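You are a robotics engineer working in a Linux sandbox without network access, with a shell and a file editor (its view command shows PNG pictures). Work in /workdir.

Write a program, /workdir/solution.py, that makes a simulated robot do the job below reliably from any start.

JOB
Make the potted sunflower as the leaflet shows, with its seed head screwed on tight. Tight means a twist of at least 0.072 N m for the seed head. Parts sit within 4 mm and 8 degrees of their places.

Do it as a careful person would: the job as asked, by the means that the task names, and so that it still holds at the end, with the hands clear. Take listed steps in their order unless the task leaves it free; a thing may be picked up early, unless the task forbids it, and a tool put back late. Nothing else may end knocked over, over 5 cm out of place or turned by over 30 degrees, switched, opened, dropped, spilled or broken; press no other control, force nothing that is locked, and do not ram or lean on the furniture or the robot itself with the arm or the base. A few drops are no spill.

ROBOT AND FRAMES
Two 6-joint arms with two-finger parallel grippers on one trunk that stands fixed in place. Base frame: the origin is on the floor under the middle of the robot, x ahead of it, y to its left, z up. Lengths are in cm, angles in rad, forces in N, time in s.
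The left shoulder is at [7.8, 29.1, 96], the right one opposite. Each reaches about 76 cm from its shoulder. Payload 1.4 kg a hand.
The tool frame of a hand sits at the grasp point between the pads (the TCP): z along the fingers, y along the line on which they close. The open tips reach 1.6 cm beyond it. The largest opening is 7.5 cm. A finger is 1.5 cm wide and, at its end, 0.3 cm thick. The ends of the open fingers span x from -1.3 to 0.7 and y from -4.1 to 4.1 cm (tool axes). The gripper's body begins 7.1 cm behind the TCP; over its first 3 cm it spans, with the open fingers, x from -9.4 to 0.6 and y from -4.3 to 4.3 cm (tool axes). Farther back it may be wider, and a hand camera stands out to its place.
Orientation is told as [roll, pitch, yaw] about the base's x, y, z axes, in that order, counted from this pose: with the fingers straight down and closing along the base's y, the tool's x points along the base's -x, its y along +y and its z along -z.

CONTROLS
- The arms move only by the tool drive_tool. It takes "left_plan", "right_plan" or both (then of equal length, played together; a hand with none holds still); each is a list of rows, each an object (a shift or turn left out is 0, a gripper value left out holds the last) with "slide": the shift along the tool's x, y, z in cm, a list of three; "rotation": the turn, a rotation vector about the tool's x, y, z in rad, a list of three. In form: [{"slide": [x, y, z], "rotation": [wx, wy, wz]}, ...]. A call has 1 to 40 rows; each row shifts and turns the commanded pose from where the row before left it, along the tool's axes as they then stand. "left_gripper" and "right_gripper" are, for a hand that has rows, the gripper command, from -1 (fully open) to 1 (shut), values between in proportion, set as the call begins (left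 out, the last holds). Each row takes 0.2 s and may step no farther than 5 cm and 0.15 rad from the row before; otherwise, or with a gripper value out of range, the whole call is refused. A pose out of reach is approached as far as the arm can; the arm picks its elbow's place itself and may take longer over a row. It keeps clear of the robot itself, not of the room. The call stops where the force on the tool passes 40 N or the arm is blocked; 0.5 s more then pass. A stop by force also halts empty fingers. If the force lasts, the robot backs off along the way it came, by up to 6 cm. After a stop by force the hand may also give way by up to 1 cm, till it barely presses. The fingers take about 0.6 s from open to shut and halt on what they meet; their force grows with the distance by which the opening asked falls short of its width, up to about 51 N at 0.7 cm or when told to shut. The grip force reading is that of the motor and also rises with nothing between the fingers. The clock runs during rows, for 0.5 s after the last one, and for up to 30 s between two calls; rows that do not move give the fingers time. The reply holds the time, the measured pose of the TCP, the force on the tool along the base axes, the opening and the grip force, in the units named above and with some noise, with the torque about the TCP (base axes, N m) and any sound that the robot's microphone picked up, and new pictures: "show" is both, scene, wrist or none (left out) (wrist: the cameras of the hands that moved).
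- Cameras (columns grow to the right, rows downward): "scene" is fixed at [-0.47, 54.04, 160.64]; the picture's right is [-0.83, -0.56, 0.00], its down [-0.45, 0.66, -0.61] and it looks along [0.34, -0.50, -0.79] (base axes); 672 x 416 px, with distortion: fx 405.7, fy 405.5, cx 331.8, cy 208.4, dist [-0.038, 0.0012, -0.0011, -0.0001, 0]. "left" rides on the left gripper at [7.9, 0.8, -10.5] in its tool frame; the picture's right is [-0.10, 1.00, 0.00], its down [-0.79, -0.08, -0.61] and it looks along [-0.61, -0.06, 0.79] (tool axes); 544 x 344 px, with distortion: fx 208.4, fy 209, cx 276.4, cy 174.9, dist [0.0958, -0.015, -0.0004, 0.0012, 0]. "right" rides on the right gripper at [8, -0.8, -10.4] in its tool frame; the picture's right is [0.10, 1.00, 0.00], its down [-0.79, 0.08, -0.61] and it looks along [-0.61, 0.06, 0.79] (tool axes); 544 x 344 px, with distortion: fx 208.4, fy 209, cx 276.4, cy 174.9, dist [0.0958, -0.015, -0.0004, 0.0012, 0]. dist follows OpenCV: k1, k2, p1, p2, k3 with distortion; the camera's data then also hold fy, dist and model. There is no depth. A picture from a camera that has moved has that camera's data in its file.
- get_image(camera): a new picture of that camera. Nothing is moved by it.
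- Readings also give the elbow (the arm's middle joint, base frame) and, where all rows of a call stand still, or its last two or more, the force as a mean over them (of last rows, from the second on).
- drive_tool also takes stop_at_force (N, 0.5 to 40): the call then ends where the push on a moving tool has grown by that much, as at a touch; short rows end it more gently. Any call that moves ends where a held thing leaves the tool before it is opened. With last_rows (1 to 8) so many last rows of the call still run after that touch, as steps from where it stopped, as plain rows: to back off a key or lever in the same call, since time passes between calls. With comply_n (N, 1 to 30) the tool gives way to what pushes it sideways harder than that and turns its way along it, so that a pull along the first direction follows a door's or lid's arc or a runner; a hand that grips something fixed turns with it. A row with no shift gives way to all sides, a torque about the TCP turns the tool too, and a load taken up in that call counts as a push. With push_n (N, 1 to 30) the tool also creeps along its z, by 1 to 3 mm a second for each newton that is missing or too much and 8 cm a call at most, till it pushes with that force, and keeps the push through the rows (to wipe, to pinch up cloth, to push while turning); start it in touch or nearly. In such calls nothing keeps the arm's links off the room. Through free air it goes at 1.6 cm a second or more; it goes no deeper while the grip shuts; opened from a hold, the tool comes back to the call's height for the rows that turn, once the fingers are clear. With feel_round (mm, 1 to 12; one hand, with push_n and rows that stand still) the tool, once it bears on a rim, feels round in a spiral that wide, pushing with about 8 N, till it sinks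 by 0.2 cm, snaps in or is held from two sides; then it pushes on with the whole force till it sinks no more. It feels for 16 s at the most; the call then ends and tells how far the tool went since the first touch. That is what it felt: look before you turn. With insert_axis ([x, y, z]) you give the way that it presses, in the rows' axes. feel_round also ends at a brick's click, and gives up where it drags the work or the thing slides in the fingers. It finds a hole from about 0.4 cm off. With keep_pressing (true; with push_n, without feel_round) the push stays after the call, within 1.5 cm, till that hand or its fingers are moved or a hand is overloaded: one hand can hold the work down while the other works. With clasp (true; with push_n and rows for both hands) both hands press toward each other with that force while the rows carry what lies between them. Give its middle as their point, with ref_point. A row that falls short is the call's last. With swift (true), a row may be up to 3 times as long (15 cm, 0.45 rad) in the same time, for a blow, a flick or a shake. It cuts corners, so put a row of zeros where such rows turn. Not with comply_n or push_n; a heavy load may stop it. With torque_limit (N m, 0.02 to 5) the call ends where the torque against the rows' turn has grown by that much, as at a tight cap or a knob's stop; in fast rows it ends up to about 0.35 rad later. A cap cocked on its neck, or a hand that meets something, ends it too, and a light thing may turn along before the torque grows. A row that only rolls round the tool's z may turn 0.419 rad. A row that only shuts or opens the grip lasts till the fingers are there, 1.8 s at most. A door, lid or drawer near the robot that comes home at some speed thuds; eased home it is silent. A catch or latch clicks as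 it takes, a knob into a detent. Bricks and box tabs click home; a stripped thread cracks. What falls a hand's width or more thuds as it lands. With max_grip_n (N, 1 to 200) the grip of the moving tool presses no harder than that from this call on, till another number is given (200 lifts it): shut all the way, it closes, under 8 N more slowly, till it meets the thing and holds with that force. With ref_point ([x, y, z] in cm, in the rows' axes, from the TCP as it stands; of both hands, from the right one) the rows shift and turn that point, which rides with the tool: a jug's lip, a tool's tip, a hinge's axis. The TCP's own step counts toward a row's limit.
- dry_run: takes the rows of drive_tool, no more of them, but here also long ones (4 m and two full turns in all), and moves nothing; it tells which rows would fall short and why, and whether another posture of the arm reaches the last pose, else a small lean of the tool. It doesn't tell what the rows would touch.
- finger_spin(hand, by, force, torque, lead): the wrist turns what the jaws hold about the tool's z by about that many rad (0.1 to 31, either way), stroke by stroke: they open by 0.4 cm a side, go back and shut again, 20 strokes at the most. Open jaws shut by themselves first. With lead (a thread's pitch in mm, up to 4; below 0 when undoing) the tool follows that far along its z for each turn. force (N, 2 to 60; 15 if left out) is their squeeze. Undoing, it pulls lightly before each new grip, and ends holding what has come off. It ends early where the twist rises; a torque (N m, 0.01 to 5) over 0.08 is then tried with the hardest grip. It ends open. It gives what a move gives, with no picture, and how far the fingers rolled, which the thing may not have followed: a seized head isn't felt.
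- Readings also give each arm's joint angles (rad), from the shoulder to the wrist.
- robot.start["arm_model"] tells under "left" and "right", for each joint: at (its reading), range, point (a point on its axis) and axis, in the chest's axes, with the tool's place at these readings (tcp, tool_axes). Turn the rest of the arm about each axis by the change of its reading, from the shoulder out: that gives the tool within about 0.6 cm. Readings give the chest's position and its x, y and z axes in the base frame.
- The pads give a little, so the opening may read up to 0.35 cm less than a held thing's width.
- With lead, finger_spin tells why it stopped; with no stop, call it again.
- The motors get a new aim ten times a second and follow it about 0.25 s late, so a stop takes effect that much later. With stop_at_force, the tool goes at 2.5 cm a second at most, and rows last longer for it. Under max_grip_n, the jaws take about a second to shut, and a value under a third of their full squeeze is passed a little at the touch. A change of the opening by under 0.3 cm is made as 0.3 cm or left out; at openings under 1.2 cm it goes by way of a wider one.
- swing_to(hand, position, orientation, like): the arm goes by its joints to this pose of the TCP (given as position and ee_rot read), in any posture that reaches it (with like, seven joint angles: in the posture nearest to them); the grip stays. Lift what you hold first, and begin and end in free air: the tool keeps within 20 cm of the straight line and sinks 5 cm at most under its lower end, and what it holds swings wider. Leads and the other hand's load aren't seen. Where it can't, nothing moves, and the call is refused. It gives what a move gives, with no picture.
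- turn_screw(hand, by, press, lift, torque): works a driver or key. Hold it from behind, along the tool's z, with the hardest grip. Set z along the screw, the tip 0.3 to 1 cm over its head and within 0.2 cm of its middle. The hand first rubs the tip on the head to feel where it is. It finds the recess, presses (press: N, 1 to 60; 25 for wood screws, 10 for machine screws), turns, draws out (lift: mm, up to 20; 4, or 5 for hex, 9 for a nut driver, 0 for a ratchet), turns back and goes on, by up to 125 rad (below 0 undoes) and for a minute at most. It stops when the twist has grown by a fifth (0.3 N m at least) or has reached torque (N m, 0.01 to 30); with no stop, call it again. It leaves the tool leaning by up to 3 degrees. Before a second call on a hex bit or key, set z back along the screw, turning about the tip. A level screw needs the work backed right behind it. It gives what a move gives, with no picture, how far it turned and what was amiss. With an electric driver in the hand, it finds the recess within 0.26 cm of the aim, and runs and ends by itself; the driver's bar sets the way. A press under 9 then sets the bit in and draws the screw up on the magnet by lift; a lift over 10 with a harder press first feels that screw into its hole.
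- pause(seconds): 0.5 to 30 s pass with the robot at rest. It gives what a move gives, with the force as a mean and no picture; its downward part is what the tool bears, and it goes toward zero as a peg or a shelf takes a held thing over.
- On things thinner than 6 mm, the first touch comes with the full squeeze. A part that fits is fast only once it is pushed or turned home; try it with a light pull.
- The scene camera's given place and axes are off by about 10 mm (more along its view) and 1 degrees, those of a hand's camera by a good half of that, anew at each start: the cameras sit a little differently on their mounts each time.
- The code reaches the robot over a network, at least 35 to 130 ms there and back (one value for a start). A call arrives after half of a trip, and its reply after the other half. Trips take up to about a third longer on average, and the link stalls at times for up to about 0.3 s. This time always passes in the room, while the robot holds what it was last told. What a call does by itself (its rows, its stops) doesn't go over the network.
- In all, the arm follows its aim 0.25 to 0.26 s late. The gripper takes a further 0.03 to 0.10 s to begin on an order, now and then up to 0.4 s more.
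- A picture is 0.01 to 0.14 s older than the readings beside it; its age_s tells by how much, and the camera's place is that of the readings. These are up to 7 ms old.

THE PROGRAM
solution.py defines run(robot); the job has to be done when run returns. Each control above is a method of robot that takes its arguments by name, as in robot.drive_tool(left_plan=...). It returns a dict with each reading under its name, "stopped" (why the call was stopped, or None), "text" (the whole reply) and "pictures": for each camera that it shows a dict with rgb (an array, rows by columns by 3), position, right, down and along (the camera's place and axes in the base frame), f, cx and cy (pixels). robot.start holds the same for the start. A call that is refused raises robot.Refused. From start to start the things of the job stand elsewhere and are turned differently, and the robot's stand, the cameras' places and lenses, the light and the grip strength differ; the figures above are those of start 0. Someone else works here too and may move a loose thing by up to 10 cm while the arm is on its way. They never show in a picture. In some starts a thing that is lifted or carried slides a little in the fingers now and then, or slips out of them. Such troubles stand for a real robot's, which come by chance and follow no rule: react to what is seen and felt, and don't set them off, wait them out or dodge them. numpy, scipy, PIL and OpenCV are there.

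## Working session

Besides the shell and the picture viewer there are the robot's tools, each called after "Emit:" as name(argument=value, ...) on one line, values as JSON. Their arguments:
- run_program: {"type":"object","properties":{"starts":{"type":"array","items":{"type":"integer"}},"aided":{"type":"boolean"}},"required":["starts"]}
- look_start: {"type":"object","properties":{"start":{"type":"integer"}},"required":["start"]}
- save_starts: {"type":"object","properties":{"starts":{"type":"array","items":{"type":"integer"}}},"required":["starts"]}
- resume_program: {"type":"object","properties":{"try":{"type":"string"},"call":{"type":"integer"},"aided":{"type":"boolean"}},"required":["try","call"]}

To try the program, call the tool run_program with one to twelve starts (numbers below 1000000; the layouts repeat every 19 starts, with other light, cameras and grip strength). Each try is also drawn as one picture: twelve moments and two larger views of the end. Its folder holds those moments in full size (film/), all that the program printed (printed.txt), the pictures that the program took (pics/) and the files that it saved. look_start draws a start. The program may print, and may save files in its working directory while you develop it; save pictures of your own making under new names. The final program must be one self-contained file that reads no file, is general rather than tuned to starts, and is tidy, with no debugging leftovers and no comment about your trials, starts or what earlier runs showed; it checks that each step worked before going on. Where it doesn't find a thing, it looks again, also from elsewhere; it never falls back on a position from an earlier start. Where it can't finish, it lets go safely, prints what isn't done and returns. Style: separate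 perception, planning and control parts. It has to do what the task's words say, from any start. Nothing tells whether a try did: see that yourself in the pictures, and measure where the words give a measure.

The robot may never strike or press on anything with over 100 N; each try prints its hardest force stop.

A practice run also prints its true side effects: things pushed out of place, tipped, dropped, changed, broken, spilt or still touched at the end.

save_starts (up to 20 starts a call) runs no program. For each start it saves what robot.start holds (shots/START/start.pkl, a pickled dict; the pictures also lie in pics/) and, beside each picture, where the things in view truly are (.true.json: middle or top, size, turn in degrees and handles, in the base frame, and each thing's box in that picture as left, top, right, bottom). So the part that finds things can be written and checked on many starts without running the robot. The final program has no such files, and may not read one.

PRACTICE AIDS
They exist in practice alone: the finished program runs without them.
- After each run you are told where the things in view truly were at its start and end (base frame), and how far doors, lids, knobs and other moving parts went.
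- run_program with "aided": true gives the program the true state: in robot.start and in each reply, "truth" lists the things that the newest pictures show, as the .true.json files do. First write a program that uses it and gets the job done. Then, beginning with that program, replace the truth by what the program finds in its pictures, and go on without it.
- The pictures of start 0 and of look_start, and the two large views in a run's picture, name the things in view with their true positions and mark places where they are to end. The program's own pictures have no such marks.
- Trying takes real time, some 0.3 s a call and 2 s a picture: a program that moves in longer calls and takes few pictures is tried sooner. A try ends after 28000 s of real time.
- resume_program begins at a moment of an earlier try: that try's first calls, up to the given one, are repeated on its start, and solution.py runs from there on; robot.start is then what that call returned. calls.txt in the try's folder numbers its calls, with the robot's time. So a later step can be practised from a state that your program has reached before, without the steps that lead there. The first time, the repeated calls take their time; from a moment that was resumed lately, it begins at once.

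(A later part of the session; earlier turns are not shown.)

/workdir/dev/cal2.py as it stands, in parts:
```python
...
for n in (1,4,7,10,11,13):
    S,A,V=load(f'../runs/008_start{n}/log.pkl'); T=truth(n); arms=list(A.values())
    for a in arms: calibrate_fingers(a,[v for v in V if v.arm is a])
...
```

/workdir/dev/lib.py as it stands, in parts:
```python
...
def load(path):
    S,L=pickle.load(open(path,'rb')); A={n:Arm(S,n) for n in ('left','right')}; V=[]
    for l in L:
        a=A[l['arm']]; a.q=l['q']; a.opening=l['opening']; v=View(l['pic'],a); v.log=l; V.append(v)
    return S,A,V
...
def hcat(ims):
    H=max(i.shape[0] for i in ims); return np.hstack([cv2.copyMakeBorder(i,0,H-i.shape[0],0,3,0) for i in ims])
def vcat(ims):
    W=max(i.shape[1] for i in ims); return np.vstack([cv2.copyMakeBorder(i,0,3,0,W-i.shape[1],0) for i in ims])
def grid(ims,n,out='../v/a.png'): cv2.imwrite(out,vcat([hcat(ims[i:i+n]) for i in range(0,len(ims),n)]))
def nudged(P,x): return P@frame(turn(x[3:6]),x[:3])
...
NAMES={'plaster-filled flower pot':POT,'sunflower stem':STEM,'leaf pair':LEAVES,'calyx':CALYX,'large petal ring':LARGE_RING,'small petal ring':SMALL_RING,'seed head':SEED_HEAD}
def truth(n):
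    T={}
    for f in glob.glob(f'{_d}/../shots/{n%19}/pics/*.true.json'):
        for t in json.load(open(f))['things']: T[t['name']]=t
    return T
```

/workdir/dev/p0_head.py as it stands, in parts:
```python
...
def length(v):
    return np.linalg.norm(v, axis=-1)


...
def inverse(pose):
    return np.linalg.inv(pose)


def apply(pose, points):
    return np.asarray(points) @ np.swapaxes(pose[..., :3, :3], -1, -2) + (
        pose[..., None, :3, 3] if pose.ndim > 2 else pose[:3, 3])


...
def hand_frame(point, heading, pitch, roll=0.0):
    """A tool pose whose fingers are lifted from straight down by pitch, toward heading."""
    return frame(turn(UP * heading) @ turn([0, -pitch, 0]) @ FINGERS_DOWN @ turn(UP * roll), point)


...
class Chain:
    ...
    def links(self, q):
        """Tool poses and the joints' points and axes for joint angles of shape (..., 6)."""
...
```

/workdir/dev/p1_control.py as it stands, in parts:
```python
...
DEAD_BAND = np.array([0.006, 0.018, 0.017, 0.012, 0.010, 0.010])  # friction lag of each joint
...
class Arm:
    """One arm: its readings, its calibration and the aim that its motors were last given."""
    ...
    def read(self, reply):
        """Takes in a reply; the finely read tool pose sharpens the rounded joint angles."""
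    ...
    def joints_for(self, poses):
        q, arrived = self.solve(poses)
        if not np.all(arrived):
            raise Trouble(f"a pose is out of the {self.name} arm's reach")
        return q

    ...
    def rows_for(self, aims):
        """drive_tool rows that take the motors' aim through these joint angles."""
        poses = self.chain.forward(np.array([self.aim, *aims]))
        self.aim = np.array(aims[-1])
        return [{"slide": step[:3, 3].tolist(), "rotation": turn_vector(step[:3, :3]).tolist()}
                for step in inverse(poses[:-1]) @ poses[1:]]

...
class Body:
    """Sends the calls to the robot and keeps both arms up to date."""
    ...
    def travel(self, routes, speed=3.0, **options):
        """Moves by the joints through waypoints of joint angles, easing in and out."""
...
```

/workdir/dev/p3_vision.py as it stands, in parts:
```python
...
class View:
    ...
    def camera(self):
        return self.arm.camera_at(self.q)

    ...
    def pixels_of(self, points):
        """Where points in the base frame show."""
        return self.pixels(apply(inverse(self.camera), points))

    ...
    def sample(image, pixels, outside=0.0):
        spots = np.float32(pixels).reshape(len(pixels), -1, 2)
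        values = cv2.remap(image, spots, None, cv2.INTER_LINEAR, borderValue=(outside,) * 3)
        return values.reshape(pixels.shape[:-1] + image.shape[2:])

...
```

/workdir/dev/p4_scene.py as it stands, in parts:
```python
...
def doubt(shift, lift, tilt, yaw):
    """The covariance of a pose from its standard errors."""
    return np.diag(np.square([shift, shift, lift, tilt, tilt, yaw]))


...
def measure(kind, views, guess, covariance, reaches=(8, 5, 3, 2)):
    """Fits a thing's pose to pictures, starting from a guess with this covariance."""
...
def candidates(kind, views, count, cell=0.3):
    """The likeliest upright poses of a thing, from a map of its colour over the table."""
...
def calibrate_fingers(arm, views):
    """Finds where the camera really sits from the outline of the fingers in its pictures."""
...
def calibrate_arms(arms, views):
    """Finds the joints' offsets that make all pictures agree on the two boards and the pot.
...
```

```bash
cd /workdir/dev; cat > t.py <<'E'
from lib import *
L=pickle.load(open(sorted(glob.glob('../runs/*/log.pkl'))[-1],'rb'))
A=np.array([l[0] for l in L]); Q=np.array([l[1] for l in L])
for i in list(range(1,16))+list(range(16,60,1)): print(i,np.round((A[i]-A[i-1])[0]*1000,1),np.round((Q[i]-Q[i-1])*1000,1),np.round((A[i]-Q[i])*1000).astype(int), '|',np.round((Q[i+62]-Q[i+61])*1000,1))
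E
python t.py
```

```text
1 25.0 [21.6 34.8 -3.9  1.3 17.  21.4] [10 14  0 10 19 17] | [13.4 -0.5  1.7  0.7  5.5  4. ]
2 25.0 [29.4 14.5 18.4 10.8 28.8 28.1] [ 5 25  7 24 15 14] | [27.6  7.5 28.1 20.3 25.2 32.1]
3 0.0 [1.2 4.7 0.3 9.  4.2 1.7] [ 4 20  7 15 10 12] | [0.4 0.4 0.7 0.2 0.5 0.7]
4 1.0 [ 0.1 -0.3  0.9 -0.7  0.   0.1] [ 5 21  7 17 11 13] | [ 0.1  0.   0.5 -0.3  0.   0.1]
5 1.0 [ 0.   1.  -0.8  1.5  0.4  1.6] [ 6 21  9 16 12 13] | [ 0.4 -0.4  2.3 -0.1  1.5  0.4]
6 1.0 [-0.   0.1  0.2 -0.2 -0.   0. ] [ 7 22  9 17 13 13] | [2.3 4.2 2.5 0.9 4.7 2.7]
7 1.0 [ 0.4 11.4  0.2  9.7  2.5  0.4] [ 7 12 10  9 12 14] | [ 0.1 -0.4  1.3 -0.8  0.   0.1]
8 1.0 [-0.  -0.   0.   0.1 -0.4  1.9] [ 9 13 11 10 13 13] | [ 0.1  1.1  1.3  0.7 -0.3  0.2]
9 1.0 [ 0.1  0.1  0.2 -0.   0.6  3.7] [ 9 14 12 11 13 10] | [ 0.2  0.8  1.8 -0.4 -0.1  0.2]
10 1.0 [2.3 0.5 0.9 0.2 0.7 2.9] [ 8 14 12 11 14  9] | [0.1 2.  0.4 4.2 0.7 3.9]
11 1.0 [-0.  -0.7  6.6 -0.7 -0.2  0.5] [ 9 16  6 13 15  9] | [ 1.   8.1 -1.3  6.6  0.9 -2.3]
12 1.0 [2.5 0.1 0.  1.  6.4 4.1] [ 8 17  7 13 10  6] | [ 3.5 -0.3  1.2 -0.1  2.1  1.6]
13 1.0 [ 1.8  0.2 -0.2  0.   0.7  1.8] [ 7 18  9 14 10  5] | [ 0.3 -0.4  1.3 -0.8  0.2  0.2]
14 1.0 [ 0.5 -0.1  3.2  0.8  0.2  1.4] [ 7 19  6 14 11  5] | [-0.1 -0.4  4.7  0.5 -0.4  0.1]
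15 1.0 [ 1.2  3.2 -0.9  6.3  1.2 -0.3] [ 7 17  8  9 10  6] | [ 0.5  0.8 -0.5  0.6 -0.2  5.2]
16 -2.5 [-0.2  1.2 -0.3  2.6 -0.5 -0.1] [ 5 13  6  4  9  4] | [ 1.6  0.2 -0.2  1.2  3.4 -0.3]
17 -2.5 [-0.1  0.2 -0.2 -0.1 -0.  -0.1] [ 2 10  4  1  6  1] | [ 0.  -0.3  0.8 -1.   0.1  0. ]
18 -2.5 [-1.  -0.3  0.1  0.3 -0.5  0. ] [ 1  8  1 -1  4 -1] | [-0.1  0.1 -0.4  0.1 -0.  -0.1]
19 -2.5 [-1.4 -0.6  0.7 -1.3 -1.1  0.4] [ 0  6 -2 -3  3 -4] | [-3.5  0.8 -1.1  1.  -2.   0.4]
20 -2.5 [-1.8 -0.3 -0.1  0.1  0.1  0.1] [-1  4 -4 -5  0 -7] | [-0.1 -0.6  0.9 -1.2  0.1 -0.1]
21 -2.5 [-0.8  0.1 -0.5  0.4 -0.3 -0.6] [-2  2 -6 -8 -2 -9] | [-1.4  0.7 -1.1  0.3  0.1  0.4]
22 -2.5 [ 0.5 -0.  -0.3  0.1 -0.1  0.2] [ -5  -1  -8 -11  -5 -11] | [-0.5 -0.4 -0.1 -0.1 -0.6 -2.3]
23 -2.5 [-1.3 -0.1 -0.  -1.8 -1.7 -4.8] [ -7  -3 -11 -11  -5  -9] | [-1.2  0.4 -1.   0.4 -2.6 -3. ]
24 -2.5 [-0.  -0.1  0.4 -3.7  0.2 -0.1] [ -9  -6 -14 -10  -8 -11] | [ 0.4 -0.2 -2.4 -0.7  0.2 -0.5]
25 -2.5 [-1.3  0.1 -0.8 -1.5 -0.2 -1.2] [-10  -8 -16 -11 -10 -13] | [-1.4 -0.1 -0.4 -0.1 -0.1 -0.3]
26 -2.5 [-5.  -0.7  1.1 -2.4 -4.  -5.7] [ -8 -10 -19 -11  -9  -9] | [-1.4 -0.2  0.6 -7.2  0.2 -6.3]
27 -2.5 [-3.1  1.1 -2.9 -0.5 -2.6 -0.2] [ -7 -14 -19 -13  -9 -12] | [-5.3 -0.4 -0.6 -4.4 -4.9 -0.4]
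28 -2.5 [-2.  -0.7 -0.2 -3.  -5.5 -4.9] [ -8 -15 -21 -13  -6  -9] | [-2.7  1.5 -8.5  1.1 -1.6 -1.1]
29 -2.5 [-3.7  0.2 -9.1 -0.5 -1.6 -2.6] [ -7 -18 -14 -15  -7  -9] | [-0.5 -0.7 -0.  -0.9  0.2 -5.2]
30 -2.5 [-0.3 -0.1 -0.6 -0.7  0.6 -3.4] [ -9 -21 -16 -16 -10  -8] | [-4.  -0.8 -0.5 -1.  -3.7  0.7]
31 -2.5 [-4.1 -2.3  0.7 -7.3 -3.2 -1.1] [ -7 -21 -20 -12  -9 -10] | [ -6.1   0.6 -10.7   0.8  -8.6  -5.8]
32 -2.5 [ -2.9  -0.5 -11.2  -1.7  -3.1  -1. ] [ -7 -23 -11 -13  -8 -11] | [-0.6 -0.8  0.4 -1.  -1.2 -4.3]
33 -2.5 [-4.4 -6.3  0.8 -2.9 -5.7 -6.7] [ -5 -19 -14 -12  -5  -7] | [-0.  -5.   0.1 -0.9  1.   2.5]
34 -2.5 [-0.8 -1.3 -0.  -4.5 -1.6 -0.8] [ -7 -20 -17 -10  -6  -9] | [-5.6 -0.9 -1.1 -2.3 -7.  -5.6]
35 -2.5 [-0.6 -3.1  0.4 -2.7 -0.2 -1.5] [ -9 -20 -20 -10  -9 -10] | [ -0.4  -6.1 -11.2  -5.1  -0.3  -0.9]
36 -2.5 [-4.1 -1.  -4.2  1.8 -1.7 -3.9] [ -7 -21 -18 -14  -9  -8] | [-1.3 -0.3 -2.5  1.  -1.8 -4.5]
37 -2.5 [-5.1 -5.2  1.1 -7.4 -6.  -3.1] [ -4 -18 -21  -9  -6  -8] | [ 0.1 -0.8  0.4 -1.7  2.4  1.5]
38 2.5 [-0.1 -0.5 -0.8 -1.5 -2.1 -2. ] [ -2 -15 -18  -5  -1  -3] | [-0.4 -2.5  1.2 -9.  -1.  -0.6]
39 2.5 [ 0.1 -0.2  0.2  0.1  0.   0.1] [  1 -13 -16  -3   1  -1] | [-0.1  0.5 -1.1  0.6 -0.  -0.1]
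40 2.5 [ 1.7 -0.  -0.3  0.2  1.9 -0.2] [  1 -10 -13  -1   2   2] | [ 0.1 -0.6  0.9 -0.5  0.   0.1]
41 2.5 [ 2.5 -0.1 -0.1  0.3  1.8  0.4] [  1  -8 -10   2   3   4] | [-0.2 -0.1  0.1  0.1 -0.  -0.1]
42 2.5 [ 0.2  0.  -0.3  0.1  0.   0.1] [ 4 -5 -8  4  5  6] | [ 2.4  0.6 -0.9  0.6  2.1  0.3]
43 2.5 [ 1.  -0.1  0.1  0.1  0.3  1.1] [ 5 -2 -5  6  7  8] | [ 0.1  0.1 -0.2  0.6 -0.6 -1.4]
44 2.5 [ 0.  -0.1  0.4 -0.1 -0.8  1.6] [ 8  0 -3  9 11  9] | [ 1.9  0.1 -0.1  0.7 -0.2 -0. ]
45 2.5 [ 2.4  0.1 -0.4  0.3  3.6  4. ] [ 8  3  0 11  9  7] | [ 0.9 -1.   2.8 -1.5  0.3  0.6]
46 2.5 [4.2 0.3 0.2 1.1 1.2 0.2] [ 6  5  2 13 11  9] | [-0.   0.3  0.2  1.2  0.6  2.1]
47 2.5 [ 0.7  0.3 -0.3  1.8  0.1  2.6] [ 8  7  5 13 13  9] | [0.8 0.2 0.5 2.1 1.9 4. ]
48 2.5 [ 1.8 -1.   3.3 -0.2  1.2  2.4] [ 9 10  4 16 14  9] | [ 2.1  0.   7.3 -0.1  0.3  2.3]
49 2.5 [5.3 0.6 0.2 3.5 7.1 5.3] [ 6 12  6 15 10  6] | [ 0.7  0.5 -0.3  1.1  0.   0.6]
50 2.5 [1.3 0.1 0.5 2.3 2.6 1.1] [ 7 15  8 15 10  8] | [ 0.9 -0.1  1.   2.7 -0.3  4.1]
51 2.5 [1.  0.5 1.4 2.5 0.9 0.9] [ 9 17  9 15 11 10] | [ 6.7 -0.2  5.9 -0.1  7.   1.4]
52 2.5 [ 0.2 -0.5  3.4  0.2 -0.7  3.9] [11 20  9 17 15  8] | [ 1.2 -0.   6.9  3.7 -1.5  2.5]
53 2.5 [ 5.8 -0.1  3.   2.4  5.4  1. ] [ 8 22  8 18 12 10] | [ 3.2  0.7 -0.2  1.8  6.2  1.7]
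54 2.5 [5.5 6.6 2.7 4.2 6.4 5.6] [ 5 18  8 16  8  7] | [ 5.5  3.3 -0.   7.4  7.1  7.6]
55 2.5 [0.2 1.  4.7 1.3 1.5 0.5] [ 7 20  6 17  9  9] | [0.1 5.8 0.5 3.9 0.1 0.4]
56 2.5 [ 0.8  0.6  1.   1.  -0.   3.7] [ 9 21  7 19 11  7] | [ 0.6 -0.7  1.5 -0.3  0.4 -1. ]
57 2.5 [ 4.7  7.2 -1.3  6.2  1.3  0.1] [ 6 17 11 15 12 10] | [4.8 4.1 0.5 3.1 5.1 7.4]
58 2.5 [0.5 1.5 5.6 3.2 0.9 0.7] [ 8 18  8 14 14 12] | [ 1.   0.5 11.7 -0.6  1.   1.1]
59 2.5 [ 4.7 -0.3  8.9 -0.2  6.1  6.7] [ 6 21  2 17 10  7] | [ 4.6 -0.7  1.6 -1.1  3.1 -0.3]
```

```bash
cd /workdir; cat > dev/t_creep.py <<'E'
def run(robot):
    import pickle
    b=Body(robot); a=b.right; L=[]
    g=hand_frame([40,-5,103],0.6,0.5); b.travel({a:[a.joints_for(g)]})
    def go(aims):
        rep=robot.drive_tool(right_plan=a.rows_for(aims)); a.read(rep)
    go([a.q+a.bias]*2)
    rng=np.random.default_rng(0); q0=a.q.copy()
    for mode,J in (('w',[3,4]),('s',[0,1])):
      m=np.zeros(6); m[J]=1
      for s,hold in ((0.010,1),(0.018,1),(0.018,2),(0.03,1)):
        E=[];O=[]
        for i in range(8):
            t=q0+rng.normal(0,0.004,6); before=a.q.copy(); base=a.aim*(1-m)
            go([base+m*(t-s-DEAD_BAND)]*hold+[base+m*(t+DEAD_BAND)]*2)
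            E.append((a.q-t)[J]); O.append((a.q-before)*(1-m))
        print(mode,s,hold,np.round(np.mean(E,0)*1000,1),np.round(np.std(E,0)*1000,1),'others',np.round(np.abs(O).max(0)*1000,1))
      go([a.q+a.bias]*2)
E
cat dev/p0_head.py dev/p1_control.py dev/p3_vision.py dev/t_creep.py > solution.py
```

```text
(no output)
```

Emit:
run_program(starts=[1,4], aided=true)

```text
start 1: the program ran to its end; ended at 86 s after 68 calls; force stops 0; side effects: none; picture: runs/011_start1/film.png
truly, at the start (base frame, cm): plaster-filled flower pot middle [55.5, 7.5, 79.4], turned 14.0 degrees; sunflower stem middle [54.0, -25.0, 85.6], turned -87.0 degrees; leaf pair middle [39.2, -27.2, 76.7], turned -59.0 degrees; calyx middle [37.2, 34.0, 76.2], turned 30.0 degrees; large petal ring middle [50.3, 32.1, 76.7], turned 103.0 degrees; small petal ring middle [53.9, -18.3, 76.6], turned 0.0 degrees; seed head middle [37.2, 18.7, 76.6], turned -43.0 degrees; glue gun plug middle [35.8, -50.0, 60.0], turned -90.0 degrees; petal board middle [47.2, 30.5, 75.7], turned -90.0 degrees; stem board middle [49.1, -16.3, 76.7], turned -87.0 degrees
truly, at the end (base frame, cm): plaster-filled flower pot middle [55.5, 7.5, 79.4], turned 14.0 degrees; sunflower stem middle [54.0, -25.0, 85.6], turned -87.0 degrees; leaf pair middle [39.2, -27.2, 76.7], turned -59.0 degrees; calyx middle [37.2, 34.0, 76.2], turned 30.0 degrees; large petal ring middle [50.3, 32.1, 76.7], turned 103.0 degrees; small petal ring middle [53.9, -18.3, 76.6], turned 0.0 degrees; seed head middle [37.2, 18.7, 76.6], turned -43.0 degrees; stem board middle [49.1, -16.3, 76.7], turned -87.0 degrees; petal board middle [47.2, 30.5, 75.7], turned -90.0 degrees
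w 0.01 1 [1.7 1.8] [4.2 1.3] others [2.  0.9 1.6 0.  0.  1.2]
w 0.018 1 [ 3.9 -1.2] [2.8 2. ] others [2.8 1.5 2.  0.  0.  1.3]
w 0.018 2 [-4.7 -2.3] [2.9 3. ] others [3.4 0.7 1.6 0.  0.  0.9]
w 0.03 1 [-1.  -1.6] [5.  0.7] others [2.  0.8 1.7 0.  0.  1.5]
s 0.01 1 [1.3 9.1] [1.7 7.4] others [0.  0.  2.  2.1 1.1 1.1]
s 0.018 1 [ 0.9 13.8] [2.8 3.8] others [0.  0.  2.6 1.7 0.9 1.4]
s 0.018 2 [-1.1  0.3] [1.9 2.6] others [0.  0.  2.3 1.8 1.9 1.7]
s 0.03 1 [-3.   4.8] [1. 5.] others [0.  0.  2.8 1.5 1.1 0.9]

start 4: the program ran to its end; ended at 90 s after 68 calls; force stops 0; side effects: none; picture: runs/011_start4/film.png
truly, at the start (base frame, cm): plaster-filled flower pot middle [38.2, 4.3, 79.4], turned -103.0 degrees; sunflower stem middle [40.5, -28.5, 85.6], turned -88.0 degrees; leaf pair middle [22.4, -10.5, 76.1], turned 99.0 degrees; calyx middle [40.0, 18.4, 76.4], turned -16.0 degrees; large petal ring middle [37.0, 42.7, 76.6], turned 92.0 degrees; small petal ring middle [36.3, -19.3, 76.6], turned 11.0 degrees; seed head middle [23.9, 36.0, 76.5], turned 95.0 degrees; stem board middle [35.7, -19.6, 76.7], turned -88.0 degrees; tan rubber band middle [60.1, -45.1, 75.1]; white stamen bunch middle [64.9, -42.7, 75.7], turned -90.0 degrees; petal board middle [34.6, 31.0, 75.7], turned -89.0 degrees; green stem wire middle [63.9, -48.1, 75.1], turned -90.0 degrees; green pipe cleaner middle [72.6, -33.2, 75.3]; small lilac petal middle [69.5, -36.2, 76.3], turned -90.0 degrees; large lilac petal middle [71.2, -45.7, 76.6], turned -91.0 degrees; lilac offcut middle [75.8, -31.5, 75.5], turned -90.0 degrees
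truly, at the end (base frame, cm): plaster-filled flower pot middle [38.2, 4.3, 79.4], turned -103.0 degrees; sunflower stem middle [40.5, -28.5, 85.6], turned -88.0 degrees; leaf pair middle [22.4, -10.5, 76.1], turned 99.0 degrees; calyx middle [40.0, 18.4, 76.4], turned -16.0 degrees; large petal ring middle [37.0, 42.7, 76.6], turned 92.0 degrees; small petal ring middle [36.3, -19.3, 76.6], turned 11.0 degrees; seed head middle [23.9, 36.0, 76.5], turned 95.0 degrees; petal board middle [34.6, 31.0, 75.7], turned -89.0 degrees; stem board middle [35.7, -19.6, 76.7], turned -88.0 degrees; green floral tape roll middle [51.0, 44.5, 75.6], turned -90.0 degrees; sunflower leaflet middle [67.6, 5.7, 87.0], turned -87.0 degrees; spare glue stick middle [47.5, 57.0, 75.3], turned -86.0 degrees; pliers middle [54.8, 54.8, 75.8], turned -80.0 degrees
w 0.01 1 [2.4 0.9] [3.2 1.2] others [2.9 0.3 0.6 0.  0.  1.7]
w 0.018 1 [ 2.9 -0.6] [3.8 1.7] others [2.1 0.8 1.  0.  0.  2.3]
w 0.018 2 [-4.2 -4.8] [3.8 2.5] others [2.3 1.  1.4 0.  0.  0.9]
w 0.03 1 [-4.4 -4.3] [4.1 2.1] others [1.9 1.1 0.5 0.  0.  1.1]
s 0.01 1 [2.4 3.9] [1.6 4.7] others [0.  0.  0.4 1.1 2.4 1.4]
s 0.018 1 [ 0.9 14.6] [1.5 4.8] others [0.  0.  1.6 0.9 1.2 1.4]
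s 0.018 2 [-5.8  7. ] [2.9 3.4] others [0.  0.  1.7 1.  2.  2.2]
s 0.03 1 [-0.8 11.6] [2.4 3.8] others [0.  0.  0.7 0.9 1.9 1.5]
```

```bash
cd /workdir/dev; cat > t.py <<'E'
from lib import *
S=pickle.load(open('../shots/0/start.pkl','rb')); a=Arm(S,'left')
T,P,Ax=a.chain.links(a.q); print(apply(inverse(T),P)); print(Ax@T[:3,:3]); print(a.chain.low,a.chain.high); print(P)
for n in range(19):
    t=truth(n); f=lambda k:'(%4.0f,%4.0f%s)'%(*t[k]['centre'][:2],' t%d'%t[k]['tilt'] if t[k]['tilt']>2 else '') if k in t else '?'
    print(n,' '.join(f(k) for k in list(NAMES)+['petal board','stem board']),t['petal board']['yaw'],t['stem board']['yaw'],t['plaster-filled flower pot']['yaw'])
E
python t.py
```

```text
[[ 23.013  12.753   8.69 ]
 [ 21.183  11.922   4.606]
 [ 18.293  10.757 -21.606]
 [ -4.416   0.045 -24.026]
 [ -7.972  -1.687 -16.624]
 [ -4.395   0.    -13.096]]
[[ 0.005 -0.005  1.   ]
 [-0.427  0.904  0.007]
 [-0.427  0.904  0.007]
 [-0.427  0.904  0.007]
 [-0.904 -0.427 -0.   ]
 [ 0.     0.    -1.   ]]
[-2.583 -1.536  0.035 -1.536  0.035 -2.059] [3.019 2.059 3.054 1.536 3.107 2.059]
[[  5.996  29.989  91.9  ]
 [  7.796  29.119  95.99 ]
 [ 10.532  27.791 122.21 ]
 [ 33.122  16.843 124.696]
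 [ 36.7    15.115 117.305]
 [ 33.159  16.855 113.766]]
0 (  54,   6) (  49, -28) (  42, -31) (  46,  28) (  34,  38) (  43, -15) (  34,  20) (  41,  31) (  43, -20) -92.0 -81.0 78.0
1 (  56,   8) (  54, -25) (  39, -27 t17) (  37,  34 t21) (  50,  32) (  54, -18) (  37,  19 t21) (  47,  30) (  49, -16) -90.0 -87.0 14.0
2 (  43, -10) (  38, -44) (  28, -28) (  37,  11) (  34,  30) (  42, -36) (  28,   4 t14) (  32,  19) (  35, -34) -87.0 -102.0 -105.0
3 (  50,  -4) (  48, -42) (  39, -23) (  49,  16) (  35,  31) (  53, -28) (  35,  17) (  43,  24) (  45, -32) -82.0 -100.0 121.0
4 (  38,   4) (  40, -28) (  22, -10) (  40,  18) (  37,  43) (  36, -19) (  24,  36 t16) (  35,  31) (  36, -20) -89.0 -88.0 -103.0
5 (  43,  -4) (  38, -40) (  30, -30) (  24,  19) (  37,  28) (  23, -21) (  26,   6 t15) (  33,  20) (  32, -31) -90.0 -83.0 20.0
6 (  48,   2) (  49, -30) (  38, -34) (  42,  18) (  37,  40) (  43, -11) (  32,   3) (  40,  31) (  43, -22) -90.0 -81.0 -90.0
7 (  61,   3) (  51, -36) (  39, -37) (  57,  14) (  48,  38) (  46, -14) (  39,  11 t19) (  48,  26) (  48, -27) -90.0 -99.0 -83.0
8 (  45,  -4) (  38, -36) (  37, -42 t25) (  38,   8) (  24,  31) (  42, -22) (  26,  15) (  31,  20) (  33, -28) -90.0 -90.0 -100.0
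9 (  49,   5) (  48, -29) (  48, -22) (  50,  24) (  36,  35) (  40, -10) (  39,  16) (  44,  32) (  46, -19) -95.0 -102.0 92.0
10 (  54,  -2) (  54, -39) (  51, -32) (  48,  12) (  40,  35 t13) (  54, -18 t16) (  40,  14) (  43,  20) (  47, -32) -90.0 -74.0 105.0
11 (  46, -10) (  35, -48) (  24, -44) (  37,   2) (  27,  23) (  31, -34) (  41,  20) (  33,  14) (  31, -38) -87.0 -93.0 -93.0
12 (  49,   4) (  46, -33) (  28, -28) (  29,  30) (  42,  39) (  45, -24) (  28,  20 t24) (  38,  26) (  41, -25) -91.0 -84.0 4.0
13 (  54,  12) (  51, -21) (  40, -25) (  34,  26 t17) (  37,  50) (  52, -11) (  36,  38) (  42,  39) (  47, -12) -81.0 -90.0 51.0
14 (  54,   1) (  52, -33) (  47, -16) (  55,  17) (  43,  38) (  57, -22) (  40,  20) (  49,  28) (  51, -23) -96.0 -114.0 87.0
15 (  51,  -3) (  40, -41) (  29, -42) (  45,  12) (  35,  34 t14) (  45, -29) (  34,   8) (  37,  20) (  37, -32) -89.0 -95.0 -54.0
16 (  44,  -4) (  47, -37) (  39, -38) (  34,  12) (  35,  34 t16) (  38, -21) (  28,  23) (  37,  20) (  41, -28) -85.0 -84.0 -163.0
17 (  62,   6) (  53, -32) (  40, -31) (  38,  33 t20) (  52,  38) (  53, -20) (  55,  23) (  48,  30) (  48, -23) -93.0 -86.0 27.0
18 (  49,   2) (  44, -33) (  32, -37) (  31,  10 t14) (  35,  40 t14) (  48, -15 t16) (  32,  23) (  37,  25) (  38, -25) -91.0 -82.0 170.0
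```

```bash
cd /workdir/dev; git init -q .. 2>/dev/null; mv p2_tmp.py old_tmp.py; mv p1_control.py p5_control.py; cat > t.py <<'E'
from lib import *
rows=[]
def rect(v,c,z,s=55,h=2):
    g=np.arange(-h,h,1/s); P=np.stack(np.meshgrid(c[0]+g,c[1]-g,z),-1)[:,:,0]
    im=v.sample(v.rgb,v.pixels_of(P)); return (255*np.clip(im[...,::-1]*2,0,1)).astype(np.uint8)
for n in (4,11,10,1):
    S,A,V=load(f'../runs/008_start{n}/log.pkl'); arms=list(A.values())
    for a in arms: calibrate_fingers(a,[v for v in V if v.arm is a])
    V=V[:8]; calibrate_arms(arms,V); calibrate_arms(arms,V)
    P=measure(POT,V,candidates(POT,V,1)[0],doubt(1,.01,.001,.001)).pose; r=[]
    for v in sorted(V,key=lambda v:length(v.camera[:3,3]-P[:3,3]))[:7]:
        c=measure(POT,[v],P,doubt(.3,.1,.001,.001)).point; im=rect(v,c,c[2]+8.4); d=v.camera[:3,3]-c-[0,0,8.4]
        cv2.putText(im,'%d d%d e%d'%(truth(n)['plaster-filled flower pot']['yaw']%90,length(d),np.degrees(np.arcsin(d[2]/length(d)))),(2,12),0,.45,(0,255,255)); r.append(im)
    rows.append(hcat(r))
cv2.imwrite('../v/a.png',vcat(rows))
E
python t.py
```

```text
(no output)
```

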